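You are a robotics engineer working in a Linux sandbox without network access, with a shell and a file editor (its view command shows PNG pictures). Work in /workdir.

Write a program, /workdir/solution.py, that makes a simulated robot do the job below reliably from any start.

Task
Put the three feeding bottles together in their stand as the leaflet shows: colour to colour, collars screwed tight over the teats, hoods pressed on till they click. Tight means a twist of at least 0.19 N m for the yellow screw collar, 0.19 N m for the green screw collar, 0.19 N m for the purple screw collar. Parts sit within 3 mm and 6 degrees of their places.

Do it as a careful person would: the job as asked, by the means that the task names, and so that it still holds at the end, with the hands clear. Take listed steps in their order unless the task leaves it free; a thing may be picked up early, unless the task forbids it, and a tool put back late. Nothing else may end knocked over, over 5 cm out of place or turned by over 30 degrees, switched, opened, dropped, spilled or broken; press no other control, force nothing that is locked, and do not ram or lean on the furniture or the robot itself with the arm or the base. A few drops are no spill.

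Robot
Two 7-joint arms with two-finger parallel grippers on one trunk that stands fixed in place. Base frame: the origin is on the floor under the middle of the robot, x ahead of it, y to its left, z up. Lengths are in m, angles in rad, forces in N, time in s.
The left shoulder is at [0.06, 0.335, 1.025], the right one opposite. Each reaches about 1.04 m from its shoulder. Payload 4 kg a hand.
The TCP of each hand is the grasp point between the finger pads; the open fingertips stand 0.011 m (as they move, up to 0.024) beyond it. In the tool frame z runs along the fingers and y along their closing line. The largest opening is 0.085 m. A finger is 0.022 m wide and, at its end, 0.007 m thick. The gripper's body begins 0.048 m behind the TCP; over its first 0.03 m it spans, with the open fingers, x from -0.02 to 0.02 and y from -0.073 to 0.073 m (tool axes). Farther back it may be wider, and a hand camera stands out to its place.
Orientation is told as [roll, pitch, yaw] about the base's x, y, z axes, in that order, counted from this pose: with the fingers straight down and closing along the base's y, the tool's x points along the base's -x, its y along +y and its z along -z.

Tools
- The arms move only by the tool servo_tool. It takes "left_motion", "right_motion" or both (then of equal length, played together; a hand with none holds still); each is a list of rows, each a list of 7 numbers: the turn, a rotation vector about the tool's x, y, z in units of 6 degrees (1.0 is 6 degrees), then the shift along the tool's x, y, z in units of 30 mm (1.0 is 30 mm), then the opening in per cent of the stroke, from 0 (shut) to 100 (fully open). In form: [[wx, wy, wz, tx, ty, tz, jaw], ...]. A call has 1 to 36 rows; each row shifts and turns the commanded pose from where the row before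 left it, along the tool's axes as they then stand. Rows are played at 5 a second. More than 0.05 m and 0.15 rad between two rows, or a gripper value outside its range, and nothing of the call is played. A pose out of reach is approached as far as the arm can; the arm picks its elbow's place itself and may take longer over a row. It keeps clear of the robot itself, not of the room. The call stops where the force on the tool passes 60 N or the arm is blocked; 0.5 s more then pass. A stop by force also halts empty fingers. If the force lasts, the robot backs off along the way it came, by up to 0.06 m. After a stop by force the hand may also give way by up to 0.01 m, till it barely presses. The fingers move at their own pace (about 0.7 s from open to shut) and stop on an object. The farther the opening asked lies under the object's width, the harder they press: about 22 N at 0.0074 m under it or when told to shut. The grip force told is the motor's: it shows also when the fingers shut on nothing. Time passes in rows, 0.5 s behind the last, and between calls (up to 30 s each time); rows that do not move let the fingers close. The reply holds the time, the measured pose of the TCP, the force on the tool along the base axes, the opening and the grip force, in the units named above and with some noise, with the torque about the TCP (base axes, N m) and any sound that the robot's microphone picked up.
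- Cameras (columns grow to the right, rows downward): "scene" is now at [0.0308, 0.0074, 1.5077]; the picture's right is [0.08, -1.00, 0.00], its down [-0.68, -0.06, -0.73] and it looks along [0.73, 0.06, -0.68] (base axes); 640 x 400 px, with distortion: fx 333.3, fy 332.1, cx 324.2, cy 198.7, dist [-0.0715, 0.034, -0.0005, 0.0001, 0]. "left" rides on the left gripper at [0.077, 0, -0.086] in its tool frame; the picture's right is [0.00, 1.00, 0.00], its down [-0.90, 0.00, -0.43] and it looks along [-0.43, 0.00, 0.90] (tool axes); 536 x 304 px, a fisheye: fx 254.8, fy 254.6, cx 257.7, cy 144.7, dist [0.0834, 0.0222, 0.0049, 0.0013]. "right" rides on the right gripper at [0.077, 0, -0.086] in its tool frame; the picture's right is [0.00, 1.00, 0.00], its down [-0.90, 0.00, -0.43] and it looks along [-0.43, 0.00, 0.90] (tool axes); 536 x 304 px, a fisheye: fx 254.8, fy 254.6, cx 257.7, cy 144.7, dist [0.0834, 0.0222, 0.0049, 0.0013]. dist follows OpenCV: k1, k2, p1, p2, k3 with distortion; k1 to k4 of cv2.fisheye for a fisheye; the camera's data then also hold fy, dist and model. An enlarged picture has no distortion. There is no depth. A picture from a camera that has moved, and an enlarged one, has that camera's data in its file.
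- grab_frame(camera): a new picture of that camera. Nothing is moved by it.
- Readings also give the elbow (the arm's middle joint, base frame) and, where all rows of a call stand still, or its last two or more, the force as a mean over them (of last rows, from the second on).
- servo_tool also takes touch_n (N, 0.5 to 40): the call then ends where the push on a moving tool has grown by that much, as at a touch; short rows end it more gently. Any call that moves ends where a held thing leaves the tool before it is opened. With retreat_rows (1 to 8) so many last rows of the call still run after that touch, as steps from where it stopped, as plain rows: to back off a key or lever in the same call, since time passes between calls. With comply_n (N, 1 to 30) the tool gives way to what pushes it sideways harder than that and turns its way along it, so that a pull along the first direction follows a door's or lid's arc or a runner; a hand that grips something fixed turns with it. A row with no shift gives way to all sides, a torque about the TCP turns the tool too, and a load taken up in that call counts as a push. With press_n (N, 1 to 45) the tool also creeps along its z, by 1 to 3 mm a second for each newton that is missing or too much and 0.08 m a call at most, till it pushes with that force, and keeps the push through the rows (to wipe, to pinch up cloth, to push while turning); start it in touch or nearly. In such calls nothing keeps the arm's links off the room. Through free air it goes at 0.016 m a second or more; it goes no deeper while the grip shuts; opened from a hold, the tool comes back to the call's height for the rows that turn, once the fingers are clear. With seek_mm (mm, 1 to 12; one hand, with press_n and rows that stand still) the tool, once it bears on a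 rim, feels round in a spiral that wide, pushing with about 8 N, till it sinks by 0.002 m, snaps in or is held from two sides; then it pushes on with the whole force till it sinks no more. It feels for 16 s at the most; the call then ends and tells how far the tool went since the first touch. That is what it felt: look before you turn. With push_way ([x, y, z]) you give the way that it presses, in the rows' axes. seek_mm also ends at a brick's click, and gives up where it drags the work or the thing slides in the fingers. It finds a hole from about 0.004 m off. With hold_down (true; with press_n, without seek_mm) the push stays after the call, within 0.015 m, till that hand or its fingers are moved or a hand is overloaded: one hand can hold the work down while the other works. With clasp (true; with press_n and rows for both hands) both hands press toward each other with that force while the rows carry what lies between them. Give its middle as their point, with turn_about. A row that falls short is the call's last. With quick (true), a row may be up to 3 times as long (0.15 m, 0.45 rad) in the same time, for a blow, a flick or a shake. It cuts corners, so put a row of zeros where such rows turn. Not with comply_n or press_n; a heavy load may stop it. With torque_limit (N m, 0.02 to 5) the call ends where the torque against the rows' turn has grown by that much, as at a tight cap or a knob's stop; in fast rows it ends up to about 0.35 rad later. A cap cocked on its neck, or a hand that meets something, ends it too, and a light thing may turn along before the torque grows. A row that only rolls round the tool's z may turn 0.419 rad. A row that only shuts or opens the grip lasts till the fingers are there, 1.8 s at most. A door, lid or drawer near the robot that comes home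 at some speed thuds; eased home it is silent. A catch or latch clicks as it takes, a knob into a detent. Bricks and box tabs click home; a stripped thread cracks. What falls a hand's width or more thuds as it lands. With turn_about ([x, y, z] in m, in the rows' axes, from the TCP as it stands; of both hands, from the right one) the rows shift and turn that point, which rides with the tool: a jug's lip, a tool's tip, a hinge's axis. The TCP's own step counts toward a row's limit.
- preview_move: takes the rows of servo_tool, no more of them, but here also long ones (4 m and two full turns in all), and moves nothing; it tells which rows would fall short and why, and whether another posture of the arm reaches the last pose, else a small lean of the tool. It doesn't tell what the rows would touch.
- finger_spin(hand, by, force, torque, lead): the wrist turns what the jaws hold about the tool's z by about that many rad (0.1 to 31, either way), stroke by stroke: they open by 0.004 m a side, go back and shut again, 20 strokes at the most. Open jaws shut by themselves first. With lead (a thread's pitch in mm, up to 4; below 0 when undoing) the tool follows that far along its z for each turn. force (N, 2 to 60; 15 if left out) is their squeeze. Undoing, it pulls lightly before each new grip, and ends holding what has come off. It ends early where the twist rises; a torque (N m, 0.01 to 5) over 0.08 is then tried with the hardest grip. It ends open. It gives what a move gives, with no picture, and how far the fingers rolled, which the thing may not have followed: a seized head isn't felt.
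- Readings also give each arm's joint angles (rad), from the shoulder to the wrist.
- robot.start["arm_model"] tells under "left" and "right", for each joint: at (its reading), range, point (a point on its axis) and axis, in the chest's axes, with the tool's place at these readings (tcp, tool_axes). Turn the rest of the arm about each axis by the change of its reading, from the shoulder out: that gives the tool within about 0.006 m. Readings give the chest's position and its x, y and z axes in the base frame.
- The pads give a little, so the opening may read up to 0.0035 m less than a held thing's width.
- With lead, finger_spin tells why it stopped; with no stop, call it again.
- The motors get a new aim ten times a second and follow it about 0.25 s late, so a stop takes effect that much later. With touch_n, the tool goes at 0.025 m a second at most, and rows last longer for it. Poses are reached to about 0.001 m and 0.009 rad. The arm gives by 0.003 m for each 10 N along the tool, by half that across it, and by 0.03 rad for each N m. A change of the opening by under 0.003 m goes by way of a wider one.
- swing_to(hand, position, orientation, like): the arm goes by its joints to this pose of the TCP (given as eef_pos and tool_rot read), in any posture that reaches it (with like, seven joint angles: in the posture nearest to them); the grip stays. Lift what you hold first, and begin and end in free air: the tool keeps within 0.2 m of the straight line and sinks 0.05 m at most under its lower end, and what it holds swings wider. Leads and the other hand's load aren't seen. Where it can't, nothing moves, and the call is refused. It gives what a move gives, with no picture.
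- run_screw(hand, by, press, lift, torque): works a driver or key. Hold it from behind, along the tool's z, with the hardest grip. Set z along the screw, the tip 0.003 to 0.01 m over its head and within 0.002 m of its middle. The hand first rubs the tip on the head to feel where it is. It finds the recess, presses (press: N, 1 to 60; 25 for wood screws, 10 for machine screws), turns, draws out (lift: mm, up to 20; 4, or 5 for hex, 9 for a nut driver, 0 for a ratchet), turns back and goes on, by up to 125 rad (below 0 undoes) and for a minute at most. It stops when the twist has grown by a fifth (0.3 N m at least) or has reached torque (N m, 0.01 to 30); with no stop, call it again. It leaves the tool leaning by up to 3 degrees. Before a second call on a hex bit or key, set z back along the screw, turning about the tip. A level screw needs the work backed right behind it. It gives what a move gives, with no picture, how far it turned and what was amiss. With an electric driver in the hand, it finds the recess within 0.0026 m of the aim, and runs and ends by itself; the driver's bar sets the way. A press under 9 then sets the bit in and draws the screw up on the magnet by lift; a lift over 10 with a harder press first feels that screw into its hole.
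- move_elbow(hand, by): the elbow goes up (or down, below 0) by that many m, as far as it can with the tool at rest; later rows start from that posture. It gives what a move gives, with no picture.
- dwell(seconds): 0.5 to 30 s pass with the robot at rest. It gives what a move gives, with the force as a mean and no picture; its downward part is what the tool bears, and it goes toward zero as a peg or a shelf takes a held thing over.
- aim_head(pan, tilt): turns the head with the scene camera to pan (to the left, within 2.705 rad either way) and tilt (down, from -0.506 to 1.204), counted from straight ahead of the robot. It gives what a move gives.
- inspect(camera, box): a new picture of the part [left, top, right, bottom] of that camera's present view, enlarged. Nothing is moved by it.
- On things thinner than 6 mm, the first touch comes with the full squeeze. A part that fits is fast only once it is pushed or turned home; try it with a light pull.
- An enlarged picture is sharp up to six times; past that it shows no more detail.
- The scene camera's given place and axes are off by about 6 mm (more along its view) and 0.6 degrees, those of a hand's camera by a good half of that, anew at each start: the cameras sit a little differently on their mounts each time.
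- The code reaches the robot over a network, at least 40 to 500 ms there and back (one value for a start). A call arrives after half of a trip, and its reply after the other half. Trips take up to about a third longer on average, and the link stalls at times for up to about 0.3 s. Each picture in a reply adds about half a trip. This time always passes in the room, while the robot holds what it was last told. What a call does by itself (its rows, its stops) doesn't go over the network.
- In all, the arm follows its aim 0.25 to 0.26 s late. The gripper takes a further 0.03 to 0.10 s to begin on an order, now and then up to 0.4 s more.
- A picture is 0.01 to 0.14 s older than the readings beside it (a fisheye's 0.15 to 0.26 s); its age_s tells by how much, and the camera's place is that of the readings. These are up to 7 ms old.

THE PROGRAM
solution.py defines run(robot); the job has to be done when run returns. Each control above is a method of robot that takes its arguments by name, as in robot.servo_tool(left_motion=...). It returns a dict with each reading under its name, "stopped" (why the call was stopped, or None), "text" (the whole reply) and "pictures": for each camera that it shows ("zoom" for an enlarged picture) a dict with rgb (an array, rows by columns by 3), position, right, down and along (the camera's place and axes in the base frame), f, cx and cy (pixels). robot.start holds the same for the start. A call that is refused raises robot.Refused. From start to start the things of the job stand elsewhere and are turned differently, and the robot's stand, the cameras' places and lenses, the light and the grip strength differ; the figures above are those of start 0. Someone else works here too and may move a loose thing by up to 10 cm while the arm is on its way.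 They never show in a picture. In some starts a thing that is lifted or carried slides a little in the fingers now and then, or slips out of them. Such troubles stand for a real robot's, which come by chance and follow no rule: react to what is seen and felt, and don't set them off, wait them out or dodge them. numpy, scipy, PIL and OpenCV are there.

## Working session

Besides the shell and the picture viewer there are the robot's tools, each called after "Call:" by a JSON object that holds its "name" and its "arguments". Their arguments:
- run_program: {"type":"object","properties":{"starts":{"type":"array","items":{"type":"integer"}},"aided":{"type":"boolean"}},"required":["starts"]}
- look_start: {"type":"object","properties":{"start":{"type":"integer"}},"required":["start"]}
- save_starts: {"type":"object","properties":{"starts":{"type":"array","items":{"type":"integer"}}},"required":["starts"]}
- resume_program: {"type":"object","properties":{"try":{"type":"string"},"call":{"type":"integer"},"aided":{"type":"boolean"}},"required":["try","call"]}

Start 0 reads:
clock: 0.0
left_eef_pos: [0.4292, 0.1645, 1.1246]
left_tool_rot: [0.0, 0.0, 0.0]
left_contact_force: [0.3, 0.5, 0.1]
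left_torque: [-0.02, 0.02, 0.01]
left_opening: 0.0849
left_gripper_force: 0.1
left_joint angles: [0.024, 0.258, -0.538, 1.346, 0.131, 1.573, 2.595]
left_elbow: [0.1648, 0.332, 1.4328]
right_eef_pos: [0.412, -0.2043, 1.1249]
right_tool_rot: [0.002, -0.002, 0.0]
right_contact_force: [0.3, -0.9, -1.7]
right_torque: [-0.02, 0.01, -0.01]
right_opening: 0.0855
right_gripper_force: 0.0
right_joint angles: [-0.476, 0.291, -1.112, 1.428, 0.26, 1.58, 2.527]
right_elbow: [0.1594, -0.3934, 1.4278]
chest position: [0.0, -0.0001, 1.0247]
chest axes: [[1.0, -0.0002, 0.0], [0.0002, 1.0, 0.0], [0.0, 0.0, 1.0]]
head pan, tilt: [0.086, 0.75]
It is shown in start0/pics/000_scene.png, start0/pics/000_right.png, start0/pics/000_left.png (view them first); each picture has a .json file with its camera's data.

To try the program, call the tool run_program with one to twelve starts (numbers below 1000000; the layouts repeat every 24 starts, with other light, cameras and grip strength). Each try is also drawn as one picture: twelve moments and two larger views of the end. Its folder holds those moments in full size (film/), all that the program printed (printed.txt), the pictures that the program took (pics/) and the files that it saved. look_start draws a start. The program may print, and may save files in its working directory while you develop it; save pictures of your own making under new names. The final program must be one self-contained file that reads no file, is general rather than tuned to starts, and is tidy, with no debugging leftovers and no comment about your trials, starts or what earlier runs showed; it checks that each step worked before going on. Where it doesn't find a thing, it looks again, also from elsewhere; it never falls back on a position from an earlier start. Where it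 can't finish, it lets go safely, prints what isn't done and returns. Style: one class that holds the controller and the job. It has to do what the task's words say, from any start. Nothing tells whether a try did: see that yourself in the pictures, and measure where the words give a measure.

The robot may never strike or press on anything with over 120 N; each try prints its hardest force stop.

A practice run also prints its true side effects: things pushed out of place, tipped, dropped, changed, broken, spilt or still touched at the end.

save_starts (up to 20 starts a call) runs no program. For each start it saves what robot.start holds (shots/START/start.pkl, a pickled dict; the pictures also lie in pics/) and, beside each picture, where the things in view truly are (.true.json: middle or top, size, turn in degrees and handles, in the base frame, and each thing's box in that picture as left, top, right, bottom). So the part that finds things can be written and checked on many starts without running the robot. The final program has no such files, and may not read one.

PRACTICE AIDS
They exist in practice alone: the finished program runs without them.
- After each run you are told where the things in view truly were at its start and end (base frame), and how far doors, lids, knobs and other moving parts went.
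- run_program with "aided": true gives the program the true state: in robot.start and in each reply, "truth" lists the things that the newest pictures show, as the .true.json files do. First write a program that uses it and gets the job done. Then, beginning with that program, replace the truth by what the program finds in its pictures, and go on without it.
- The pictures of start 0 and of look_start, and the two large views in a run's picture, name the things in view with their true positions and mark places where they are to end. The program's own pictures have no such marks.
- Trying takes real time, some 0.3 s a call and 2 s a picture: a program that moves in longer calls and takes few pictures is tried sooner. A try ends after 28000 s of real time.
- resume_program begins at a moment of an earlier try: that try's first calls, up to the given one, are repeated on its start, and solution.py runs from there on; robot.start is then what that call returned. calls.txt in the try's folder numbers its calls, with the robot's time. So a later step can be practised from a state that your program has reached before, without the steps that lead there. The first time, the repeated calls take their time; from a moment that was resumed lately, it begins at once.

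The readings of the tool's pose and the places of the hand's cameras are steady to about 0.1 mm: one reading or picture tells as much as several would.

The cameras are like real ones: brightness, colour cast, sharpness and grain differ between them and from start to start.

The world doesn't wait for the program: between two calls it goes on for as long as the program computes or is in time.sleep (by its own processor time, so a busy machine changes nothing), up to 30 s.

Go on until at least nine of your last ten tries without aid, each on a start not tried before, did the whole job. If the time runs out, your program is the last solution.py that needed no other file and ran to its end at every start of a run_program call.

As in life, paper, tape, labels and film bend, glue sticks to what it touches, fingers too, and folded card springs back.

```bash
cd /workdir; ls -laR . | head -50; cat start0/pics/*.json; nproc; free -g; python3 -V; pip list 2>/dev/null
```

```text
.:
total 16
drwxr-xr-x  4 agent agent 4096 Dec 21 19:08 .
drwxr-xr-x 22 root  root  4096 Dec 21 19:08 ..
drwxr-xr-x  2 agent agent 4096 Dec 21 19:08 pics
drwxr-xr-x  3 agent agent 4096 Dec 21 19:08 start0

./pics:
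total 8
drwxr-xr-x 2 agent agent 4096 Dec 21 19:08 .
drwxr-xr-x 4 agent agent 4096 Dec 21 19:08 ..

./start0:
total 12
drwxr-xr-x 3 agent agent 4096 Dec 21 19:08 .
drwxr-xr-x 4 agent agent 4096 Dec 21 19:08 ..
drwxr-xr-x 2 agent agent 4096 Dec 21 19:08 pics

./start0/pics:
total 880
drwxr-xr-x 2 agent agent   4096 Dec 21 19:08 .
drwxr-xr-x 3 agent agent   4096 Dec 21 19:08 ..
-rw-r--r-- 1 agent agent    268 Jan  1  1970 000_left.json
-rw-r--r-- 1 agent agent 252357 Jan  1  1970 000_left.png
-rw-r--r-- 1 agent agent    270 Jan  1  1970 000_right.json
-rw-r--r-- 1 agent agent 245270 Jan  1  1970 000_right.png
-rw-r--r-- 1 agent agent    276 Jan  1  1970 000_scene.json
-rw-r--r-- 1 agent agent 380400 Jan  1  1970 000_scene.png
{"position": [0.3526, 0.1646, 1.2109], "right": [0.0002, 1.0, 0.0], "down": [0.9025, -0.0001, 0.4308], "along": [0.4308, -0.0001, -0.9025], "f": 254.8, "cx": 257.7, "cy": 144.7, "fy": 254.6, "dist": [0.0834, 0.0222, 0.0049, 0.0013], "model": "fisheye", "age_s": 0.204}{"position": [0.3341, -0.2045, 1.2115], "right": [0.0012, 1.0, 0.001], "down": [0.9019, -0.0015, 0.4319], "along": [0.4319, 0.0003, -0.9019], "f": 254.8, "cx": 257.7, "cy": 144.7, "fy": 254.6, "dist": [0.0834, 0.0222, 0.0049, 0.0013], "model": "fisheye", "age_s": 0.211}{"position": [0.0308, 0.0074, 1.5077], "right": [0.0844, -0.9964, 0.0], "down": [-0.6797, -0.0576, -0.7312], "along": [0.7286, 0.0617, -0.6822], "f": 333.3, "cx": 324.2, "cy": 198.7, "fy": 332.1, "dist": [-0.0715, 0.034, -0.0005, 0.0001, 0], "model": "radial", "age_s": 0.039}2
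               total        used        free      shared  buff/cache   available
Mem:               3           0           3           0           0           3
Swap:              0           0           0
Python 3.13.15
```

View /workdir/start0/pics/000_scene.png

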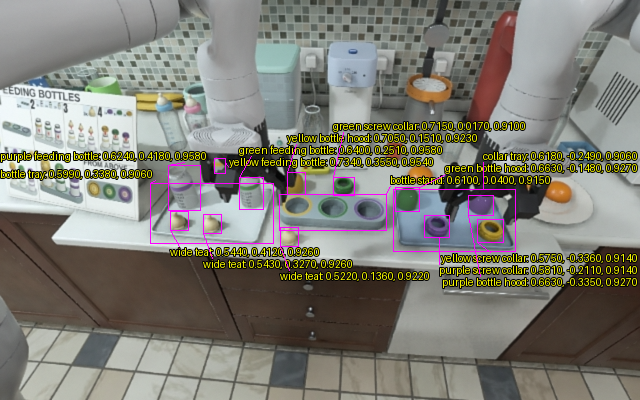

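View /workdir/start0/pics/000_right.png

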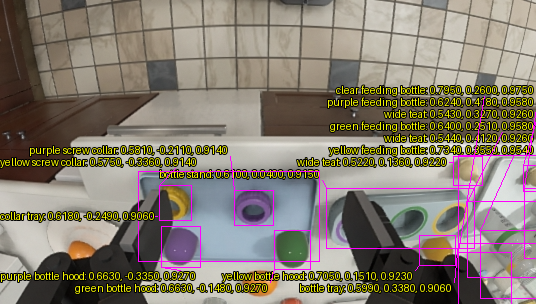

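View /workdir/start0/pics/000_left.png

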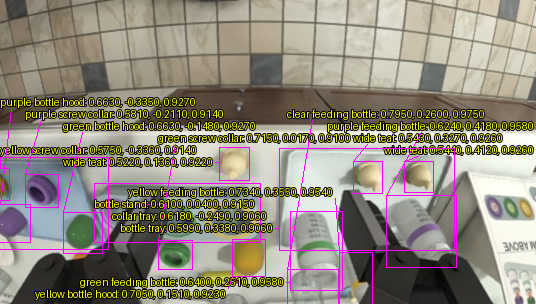

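Call:
{"name": "save_starts", "arguments": {"starts": [0,1,2,3,4,5,6,7,8,9,10,11]}}

```text
shots/0: start.pkl, pics/000_scene.true.json, pics/000_right.true.json, pics/000_left.true.json
shots/1: start.pkl, pics/000_scene.true.json, pics/000_right.true.json, pics/000_left.true.json
shots/2: start.pkl, pics/000_scene.true.json, pics/000_right.true.json, pics/000_left.true.json
shots/3: start.pkl, pics/000_scene.true.json, pics/000_right.true.json, pics/000_left.true.json
shots/4: start.pkl, pics/000_scene.true.json, pics/000_right.true.json, pics/000_left.true.json
shots/5: start.pkl, pics/000_scene.true.json, pics/000_right.true.json, pics/000_left.true.json
shots/6: start.pkl, pics/000_scene.true.json, pics/000_right.true.json, pics/000_left.true.json
shots/7: start.pkl, pics/000_scene.true.json, pics/000_right.true.json, pics/000_left.true.json
shots/8: start.pkl, pics/000_scene.true.json, pics/000_right.true.json, pics/000_left.true.json
shots/9: start.pkl, pics/000_scene.true.json, pics/000_right.true.json, pics/000_left.true.json
shots/10: start.pkl, pics/000_scene.true.json, pics/000_right.true.json, pics/000_left.true.json
shots/11: start.pkl, pics/000_scene.true.json, pics/000_right.true.json, pics/000_left.true.json
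```

```bash
cd /workdir; ls -R shots/0; cat shots/0/pics/000_scene.true.json; echo; python3 -c "
import pickle
s=pickle.load(open('shots/0/start.pkl','rb'))
for k,v in s.items():
    if k=='pictures':
        for c,p in v.items(): print(c,{a:(b if a!='rgb' else b.shape) for a,b in p.items()})
    else: print(k,':',v)
"
```

```text
shots/0:
pics
start.pkl

shots/0/pics:
000_left.json
000_left.png
000_left.true.json
000_right.json
000_right.png
000_right.true.json
000_scene.json
000_scene.png
000_scene.true.json
{"time_s": 0.0, "things": [{"name": "bottle stand", "centre": [0.61, 0.04, 0.915], "size": [0.26, 0.084, 0.03], "yaw": -90.0, "tilt": 0, "foot_top_z": [0.9, 0.93], "box": [279, 194, 386, 230]}, {"name": "yellow feeding bottle", "centre": [0.734, 0.355, 0.954], "size": [0.056, 0.056, 0.108], "yaw": 73.0, "tilt": 0, "foot_top_z": [0.9, 1.008], "box": [214, 158, 225, 173]}, {"name": "wide teat", "centre": [0.544, 0.412, 0.926], "size": [0.042, 0.042, 0.044], "yaw": 15.0, "tilt": 0, "foot_top_z": [0.904, 0.948], "box": [170, 211, 188, 230]}, {"name": "green feeding bottle", "centre": [0.64, 0.251, 0.958], "size": [0.056, 0.056, 0.108], "yaw": -92.0, "tilt": 0, "foot_top_z": [0.904, 1.012], "box": [239, 177, 263, 209]}, {"name": "wide teat", "centre": [0.543, 0.327, 0.926], "size": [0.042, 0.042, 0.044], "yaw": 164.0, "tilt": 0, "foot_top_z": [0.904, 0.948], "box": [203, 214, 221, 233]}, {"name": "purple feeding bottle", "centre": [0.624, 0.418, 0.958], "size": [0.056, 0.056, 0.108], "yaw": -93.0, "tilt": 0, "foot_top_z": [0.904, 1.012], "box": [168, 165, 200, 210]}, {"name": "wide teat", "centre": [0.522, 0.136, 0.922], "size": [0.042, 0.042, 0.044], "yaw": -69.0, "tilt": 0, "foot_top_z": [0.9, 0.944], "box": [280, 227, 298, 246]}, {"name": "yellow screw collar", "centre":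 [0.575, -0.336, 0.914], "size": [0.056, 0.056, 0.021], "yaw": -89.0, "tilt": 0, "foot_top_z": [0.904, 0.925], "box": [477, 219, 503, 242]}, {"name": "yellow bottle hood", "centre": [0.705, 0.151, 0.923], "size": [0.056, 0.056, 0.046], "yaw": 87.0, "tilt": 0, "foot_top_z": [0.9, 0.946], "box": [287, 172, 305, 194]}, {"name": "green screw collar", "centre": [0.715, 0.017, 0.91], "size": [0.056, 0.056, 0.021], "yaw": -174.0, "tilt": 0, "foot_top_z": [0.9, 0.921], "box": [333, 177, 354, 195]}, {"name": "green bottle hood", "centre": [0.663, -0.148, 0.927], "size": [0.056, 0.056, 0.046], "yaw": -167.0, "tilt": 0, "foot_top_z": [0.904, 0.95], "box": [395, 187, 419, 211]}, {"name": "purple screw collar", "centre": [0.581, -0.211, 0.914], "size": [0.056, 0.056, 0.021], "yaw": 169.0, "tilt": 0, "foot_top_z": [0.904, 0.925], "box": [424, 215, 449, 237]}, {"name": "purple bottle hood", "centre": [0.663, -0.335, 0.927], "size": [0.056, 0.056, 0.046], "yaw": -89.0, "tilt": 0, "foot_top_z": [0.904, 0.95], "box": [468, 195, 493, 215]}, {"name": "collar tray", "centre": [0.618, -0.249, 0.906], "size": [0.265, 0.185, 0.012], "yaw": -89.0, "tilt": 0, "foot_top_z": [0.9, 0.912], "box": [393, 189, 515, 251]}, {"name": "bottle tray", "centre": [0.599, 0.338, 0.906], "size": [0.265, 0.185, 0.012], "yaw": -92.0, "tilt": 0, "foot_top_z": [0.9, 0.912], "box": [150, 183, 273, 243]}, {"name": "clear feeding bottle", "centre": [0.795, 0.26, 0.975], "size": [0.062, 0.062, 0.15], "yaw": -90.0, "tilt": 0, "foot_top_z": [0.9, 1.05]}]}
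stopped : None
text : clock: 0.0
left_eef_pos: [0.4292, 0.1645, 1.1246]
left_tool_rot: [0.0, 0.0, 0.0]
left_contact_force: [0.3, 0.5, 0.1]
left_torque: [-0.02, 0.02, 0.01]
left_opening: 0.0849
left_gripper_force: 0.1
left_joint angles: [0.024, 0.258, -0.538, 1.346, 0.131, 1.573, 2.595]
left_elbow: [0.1648, 0.332, 1.4328]
right_eef_pos: [0.412, -0.2043, 1.1249]
right_tool_rot: [0.002, -0.002, 0.0]
right_contact_force: [0.3, -0.9, -1.7]
right_torque: [-0.02, 0.01, -0.01]
right_opening: 0.0855
right_gripper_force: 0.0
right_joint angles: [-0.476, 0.291, -1.112, 1.428, 0.26, 1.58, 2.527]
right_elbow: [0.1594, -0.3934, 1.4278]
chest position: [0.0, -0.0001, 1.0247]
chest axes: [[1.0, -0.0002, 0.0], [0.0002, 1.0, 0.0], [0.0, 0.0, 1.0]]
head pan, tilt: [0.086, 0.75]
clock : 0.0
left_eef_pos : [0.4292, 0.1645, 1.1246]
left_tool_rot : [0.0, 0.0, 0.0]
left_contact_force : [0.3, 0.5, 0.1]
left_torque : [-0.02, 0.02, 0.01]
left_opening : 0.0849
left_gripper_force : 0.1
left_joint angles : [0.024, 0.258, -0.538, 1.346, 0.131, 1.573, 2.595]
left_elbow : [0.1648, 0.332, 1.4328]
right_eef_pos : [0.412, -0.2043, 1.1249]
right_tool_rot : [0.002, -0.002, 0.0]
right_contact_force : [0.3, -0.9, -1.7]
right_torque : [-0.02, 0.01, -0.01]
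right_opening : 0.0855
right_gripper_force : 0.0
right_joint angles : [-0.476, 0.291, -1.112, 1.428, 0.26, 1.58, 2.527]
right_elbow : [0.1594, -0.3934, 1.4278]
chest position : [0.0, -0.0001, 1.0247]
chest axes : [[1.0, -0.0002, 0.0], [0.0002, 1.0, 0.0], [0.0, 0.0, 1.0]]
head pan, tilt : [0.086, 0.75]
scene {'position': array([0.0308, 0.0074, 1.5077]), 'right': array([ 0.0844, -0.9964,  0.    ]), 'down': array([-0.6797, -0.0576, -0.7312]), 'along': array([ 0.7286,  0.0617, -0.6822]), 'f': 333.3, 'cx': 324.2, 'cy': 198.7, 'fy': 332.1, 'dist': array([-0.0715,  0.034 , -0.0005,  0.0001,  0.    ]), 'model': 'radial', 'age_s': 0.039, 'rgb': (400, 640, 3)}
right {'position': array([ 0.3341, -0.2045,  1.2115]), 'right': array([0.0012, 1.    , 0.001 ]), 'down': array([ 0.9019, -0.0015,  0.4319]), 'along': array([ 4.319e-01,  3.000e-04, -9.019e-01]), 'f': 254.8, 'cx': 257.7, 'cy': 144.7, 'fy': 254.6, 'dist': array([0.0834, 0.0222, 0.0049, 0.0013]), 'model': 'fisheye', 'age_s': 0.211, 'rgb': (304, 536, 3)}
left {'position': array([0.3526, 0.1646, 1.2109]), 'right': array([2.e-04, 1.e+00, 0.e+00]), 'down': array([ 9.025e-01, -1.000e-04,  4.308e-01]), 'along': array([ 4.308e-01, -1.000e-04, -9.025e-01]), 'f': 254.8, 'cx': 257.7, 'cy': 144.7, 'fy': 254.6, 'dist': array([0.0834, 0.0222, 0.0049, 0.0013]), 'model': 'fisheye', 'age_s': 0.204, 'rgb': (304, 536, 3)}
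arm_model : {'left': {'at': [0.02374, 0.25813, -0.53809, 1.34582, 0.13107, 1.57289, 2.59461], 'range': [[-3.05433, 3.05433], [-2.19911, 2.19911], [-3.05433, 3.05433], [0.03491, 2.53073], [-3.05433, 3.05433], [-2.04204, 2.04204], [-3.05433, 3.05433]], 'point': [[0.06, 0.33, -0.1284], [0.0601, 0.3354, 0.0], [0.114, 0.3405, 0.2034], [0.1643, 0.3338, 0.4077], [0.3391, 0.22, 0.4089], [0.4295, 0.1647, 0.4091], [0.4294, 0.1646, 0.2417]], 'axis': [[0.0, 0.0, -1.0], [0.0238, 0.9997, 0.0], [0.2551, -0.0061, 0.9669], [0.5159, 0.8466, -0.1308], [0.8541, -0.5201, 0.002], [0.5201, 0.8541, -0.0001], [0.0, 0.0, -1.0]], 'slides': [False, False, False, False, False, False, False], 'tcp': [0.4294, 0.1646, 0.0996], 'tool_axes': [[-1.0, 0.0001, 0.0], [0.0001, 1.0, 0.0], [0.0, 0.0, -1.0]]}, 'right': {'at': [-0.477, 0.29199, -1.11143, 1.4275, 0.26075, 1.5797, 2.52671], 'range': [[-3.05433, 3.05433], [-2.19911, 2.19911], [-3.05433, 3.05433], [0.03491, 2.53073], [-3.05433, 3.05433], [-2.04204, 2.04204], [-3.05433, 3.05433]], 'point': [[0.06, -0.33, -0.1284], [0.0575, -0.3348, 0.0], [0.1084, -0.3682, 0.2015], [0.1586, -0.391, 0.4046], [0.3254, -0.2659, 0.4084], [0.4118, -0.2047, 0.4095], [0.4119, -0.2043, 0.2421]], 'axis': [[0.0, 0.0, 1.0], [0.4591, 0.8884, 0.0], [-0.2557, 0.1321, -0.9577], [-0.5591, 0.788, 0.258], [-0.8171, -0.5764, -0.0104], [-0.5764, 0.8172, 0.0001], [-0.0012, -0.001, 1.0]], 'slides': [False, False, False, False, False, False, False], 'tcp': [0.4121, -0.2042, 0.1], 'tool_axes': [[-1.0, 0.0006, -0.0012], [0.0006, 1.0, 0.001], [0.0012, 0.001, -1.0]]}}
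```

Call:
{"name": "save_starts", "arguments": {"starts": [12,13,14,15,16,17,18,19,20,21,22,23]}}

```text
shots/12: start.pkl, pics/000_scene.true.json, pics/000_right.true.json, pics/000_left.true.json
shots/13: start.pkl, pics/000_scene.true.json, pics/000_right.true.json, pics/000_left.true.json
shots/14: start.pkl, pics/000_scene.true.json, pics/000_right.true.json, pics/000_left.true.json
shots/15: start.pkl, pics/000_scene.true.json, pics/000_right.true.json, pics/000_left.true.json
shots/16: start.pkl, pics/000_scene.true.json, pics/000_right.true.json, pics/000_left.true.json
shots/17: start.pkl, pics/000_scene.true.json, pics/000_right.true.json, pics/000_left.true.json
shots/18: start.pkl, pics/000_scene.true.json, pics/000_right.true.json, pics/000_left.true.json
shots/19: start.pkl, pics/000_scene.true.json, pics/000_right.true.json, pics/000_left.true.json
shots/20: start.pkl, pics/000_scene.true.json, pics/000_right.true.json, pics/000_left.true.json
shots/21: start.pkl, pics/000_scene.true.json, pics/000_right.true.json, pics/000_left.true.json
shots/22: start.pkl, pics/000_scene.true.json, pics/000_right.true.json, pics/000_left.true.json
shots/23: start.pkl, pics/000_scene.true.json, pics/000_right.true.json, pics/000_left.true.json
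```

```bash
cd /workdir; mkdir -p view; cat > mont.py <<'E'
import sys, cv2, numpy as np
def mont(files, out, cols=2, scale=1.0, labels=None):
    ims=[cv2.imread(f) if isinstance(f,str) else f for f in files]
    if scale!=1: ims=[cv2.resize(i,None,fx=scale,fy=scale,interpolation=cv2.INTER_CUBIC if scale>1 else cv2.INTER_AREA) for i in ims]
    h=max(i.shape[0] for i in ims); w=max(i.shape[1] for i in ims)
    rows=(len(ims)+cols-1)//cols
    M=np.zeros((rows*h,cols*w,3),np.uint8)
    for k,i in enumerate(ims):
        r,c=divmod(k,cols); M[r*h:r*h+i.shape[0],c*w:c*w+i.shape[1]]=i
        t=labels[k] if labels else (files[k][-28:] if isinstance(files[k],str) else str(k))
        cv2.putText(M,t,(c*w+4,r*h+14),0,0.45,(0,0,0),3); cv2.putText(M,t,(c*w+4,r*h+14),0,0.45,(0,255,255),1)
    cv2.imwrite(out,M)
if __name__=='__main__':
    mont(sys.argv[4:],sys.argv[1],int(sys.argv[2]),float(sys.argv[3]))
E
python3 mont.py view/a.png 3 1 shots/{0,1,2,3,4,5,6,7,8}/pics/000_scene.png
python3 - <<'E'
import json,glob
for s in range(24):
    T={}
    for c in ['scene','left','right']:
        for t in json.load(open(f'/workdir/shots/{s}/pics/000_{c}.true.json'))['things']:
            T[(t['name'],tuple(t['centre']))]=t
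    if s<4:
      print('--',s)
      for k,t in sorted(T.items()): print(t['name'],t['centre'],t['size'],t['yaw'],t['tilt'],t['foot_top_z'], {a:b for a,b in t.items() if a not in('name','centre','size','yaw','tilt','foot_top_z','box')})
E
```

```text
-- 0
bottle stand [0.61, 0.04, 0.915] [0.26, 0.084, 0.03] -90.0 0 [0.9, 0.93] {}
bottle tray [0.599, 0.338, 0.906] [0.265, 0.185, 0.012] -92.0 0 [0.9, 0.912] {}
clear feeding bottle [0.795, 0.26, 0.975] [0.062, 0.062, 0.15] -90.0 0 [0.9, 1.05] {}
collar tray [0.618, -0.249, 0.906] [0.265, 0.185, 0.012] -89.0 0 [0.9, 0.912] {}
green bottle hood [0.663, -0.148, 0.927] [0.056, 0.056, 0.046] -167.0 0 [0.904, 0.95] {}
green feeding bottle [0.64, 0.251, 0.958] [0.056, 0.056, 0.108] -92.0 0 [0.904, 1.012] {}
green screw collar [0.715, 0.017, 0.91] [0.056, 0.056, 0.021] -174.0 0 [0.9, 0.921] {}
purple bottle hood [0.663, -0.335, 0.927] [0.056, 0.056, 0.046] -89.0 0 [0.904, 0.95] {}
purple feeding bottle [0.624, 0.418, 0.958] [0.056, 0.056, 0.108] -93.0 0 [0.904, 1.012] {}
purple screw collar [0.581, -0.211, 0.914] [0.056, 0.056, 0.021] 169.0 0 [0.904, 0.925] {}
wide teat [0.522, 0.136, 0.922] [0.042, 0.042, 0.044] -69.0 0 [0.9, 0.944] {}
wide teat [0.543, 0.327, 0.926] [0.042, 0.042, 0.044] 164.0 0 [0.904, 0.948] {}
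wide teat [0.544, 0.412, 0.926] [0.042, 0.042, 0.044] 15.0 0 [0.904, 0.948] {}
yellow bottle hood [0.705, 0.151, 0.923] [0.056, 0.056, 0.046] 87.0 0 [0.9, 0.946] {}
yellow feeding bottle [0.734, 0.355, 0.954] [0.056, 0.056, 0.108] 73.0 0 [0.9, 1.008] {}
yellow screw collar [0.575, -0.336, 0.914] [0.056, 0.056, 0.021] -89.0 0 [0.904, 0.925] {}
-- 1
bottle stand [0.647, -0.034, 0.915] [0.26, 0.084, 0.03] -145.0 0 [0.9, 0.93] {}
bottle tray [0.658, 0.282, 0.906] [0.265, 0.185, 0.012] -90.0 0 [0.9, 0.912] {}
clear feeding bottle [0.845, 0.21, 0.975] [0.062, 0.062, 0.15] -90.0 0 [0.9, 1.05] {}
collar tray [0.667, -0.3, 0.906] [0.265, 0.185, 0.012] -85.0 0 [0.9, 0.912] {}
green bottle hood [0.711, -0.297, 0.927] [0.056, 0.056, 0.046] -85.0 0 [0.904, 0.95] {}
green feeding bottle [0.702, 0.196, 0.958] [0.056, 0.056, 0.108] -90.0 0 [0.904, 1.012] {}
green screw collar [0.616, -0.218, 0.914] [0.056, 0.056, 0.021] -85.0 0 [0.904, 0.925] {}
purple bottle hood [0.718, -0.382, 0.927] [0.056, 0.056, 0.046] -85.0 0 [0.904, 0.95] {}
purple feeding bottle [0.702, 0.368, 0.958] [0.056, 0.056, 0.108] -70.0 0 [0.904, 1.012] {}
purple screw collar [0.627, -0.293, 0.914] [0.056, 0.056, 0.021] 23.0 0 [0.904, 0.925] {}
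wide teat [0.583, 0.489, 0.922] [0.042, 0.042, 0.044] 63.0 0 [0.9, 0.944] {}
wide teat [0.612, 0.368, 0.926] [0.042, 0.042, 0.044] -90.0 0 [0.904, 0.948] {}
wide teat [0.772, 0.208, 0.922] [0.042, 0.042, 0.044] -169.0 0 [0.9, 0.944] {}
yellow bottle hood [0.704, -0.211, 0.927] [0.056, 0.056, 0.046] -85.0 0 [0.904, 0.95] {}
yellow feeding bottle [0.702, 0.282, 0.958] [0.056, 0.056, 0.108] -110.0 0 [0.904, 1.012] {}
yellow screw collar [0.63, -0.389, 0.914] [0.056, 0.056, 0.021] -85.0 0 [0.904, 0.925] {}
-- 2
bottle stand [0.56, 0.09, 0.915] [0.26, 0.084, 0.03] -90.0 0 [0.9, 0.93] {}
bottle tray [0.558, 0.382, 0.906] [0.265, 0.185, 0.012] -90.0 0 [0.9, 0.912] {}
clear feeding bottle [0.745, 0.31, 0.975] [0.062, 0.062, 0.15] -90.0 0 [0.9, 1.05] {}
collar tray [0.574, -0.205, 0.906] [0.265, 0.185, 0.012] -90.0 0 [0.9, 0.912] {}
green bottle hood [0.618, -0.205, 0.927] [0.056, 0.056, 0.046] -90.0 0 [0.904, 0.95] {}
green feeding bottle [0.475, 0.101, 0.954] [0.056, 0.056, 0.108] 93.0 0 [0.9, 1.008] {}
green screw collar [0.483, -0.111, 0.915] [0.056, 0.056, 0.021] 0.0 0 [0.905, 0.926] {}
purple bottle hood [0.618, -0.291, 0.927] [0.056, 0.056, 0.046] -90.0 0 [0.904, 0.95] {}
purple feeding bottle [0.602, 0.468, 0.958] [0.056, 0.056, 0.108] -70.0 0 [0.904, 1.012] {}
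purple screw collar [0.53, -0.204, 0.914] [0.056, 0.056, 0.021] -90.0 0 [0.904, 0.925] {}
wide teat [0.497, 0.37, 0.926] [0.042, 0.042, 0.044] -5.0 0 [0.904, 0.948] {}
wide teat [0.498, 0.303, 0.926] [0.042, 0.042, 0.044] 171.0 0 [0.904, 0.948] {}
wide teat [0.644, 0.229, 0.922] [0.042, 0.042, 0.044] -106.0 0 [0.9, 0.944] {}
yellow bottle hood [0.625, -0.11, 0.927] [0.056, 0.056, 0.046] 105.0 0 [0.904, 0.95] {}
yellow feeding bottle [0.489, 0.577, 0.954] [0.056, 0.056, 0.108] -85.0 0 [0.9, 1.008] {}
yellow screw collar [0.54, -0.298, 0.914] [0.056, 0.056, 0.021] -70.0 0 [0.904, 0.925] {}
-- 3
bottle stand [0.56, 0.14, 0.915] [0.26, 0.084, 0.03] -90.0 0 [0.9, 0.93] {}
bottle tray [0.558, 0.432, 0.906] [0.265, 0.185, 0.012] -90.0 0 [0.9, 0.912] {}
clear feeding bottle [0.745, 0.36, 0.975] [0.062, 0.062, 0.15] -90.0 0 [0.9, 1.05] {}
collar tray [0.543, -0.14, 0.906] [0.265, 0.185, 0.012] -90.0 0 [0.9, 0.912] {}
green bottle hood [0.587, -0.141, 0.927] [0.056, 0.056, 0.046] -90.0 0 [0.904, 0.95] {}
green feeding bottle [0.658, 0.238, 0.954] [0.056, 0.056, 0.108] -64.0 0 [0.9, 1.008] {}
green screw collar [0.444, 0.046, 0.91] [0.056, 0.056, 0.021] -171.0 0 [0.9, 0.921] {}
purple bottle hood [0.587, -0.227, 0.927] [0.056, 0.056, 0.046] -90.0 0 [0.904, 0.95] {}
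purple feeding bottle [0.597, 0.343, 0.958] [0.056, 0.056, 0.108] 15.0 0 [0.904, 1.012] {}
purple screw collar [0.485, -0.079, 0.914] [0.056, 0.056, 0.021] -97.0 0 [0.904, 0.925] {}
wide teat [0.475, 0.152, 0.922] [0.042, 0.042, 0.044] 131.0 0 [0.9, 0.944] {}
wide teat [0.481, 0.658, 0.922] [0.042, 0.042, 0.044] -143.0 0 [0.9, 0.944] {}
wide teat [0.503, 0.434, 0.926] [0.042, 0.042, 0.044] 49.0 0 [0.904, 0.948] {}
yellow bottle hood [0.564, -0.04, 0.927] [0.056, 0.056, 0.046] 174.0 0 [0.904, 0.95] {}
yellow feeding bottle [0.618, 0.531, 0.958] [0.056, 0.056, 0.108] -85.0 0 [0.904, 1.012] {}
yellow screw collar [0.493, -0.21, 0.914] [0.056, 0.056, 0.021] 48.0 0 [0.904, 0.925] {}
```

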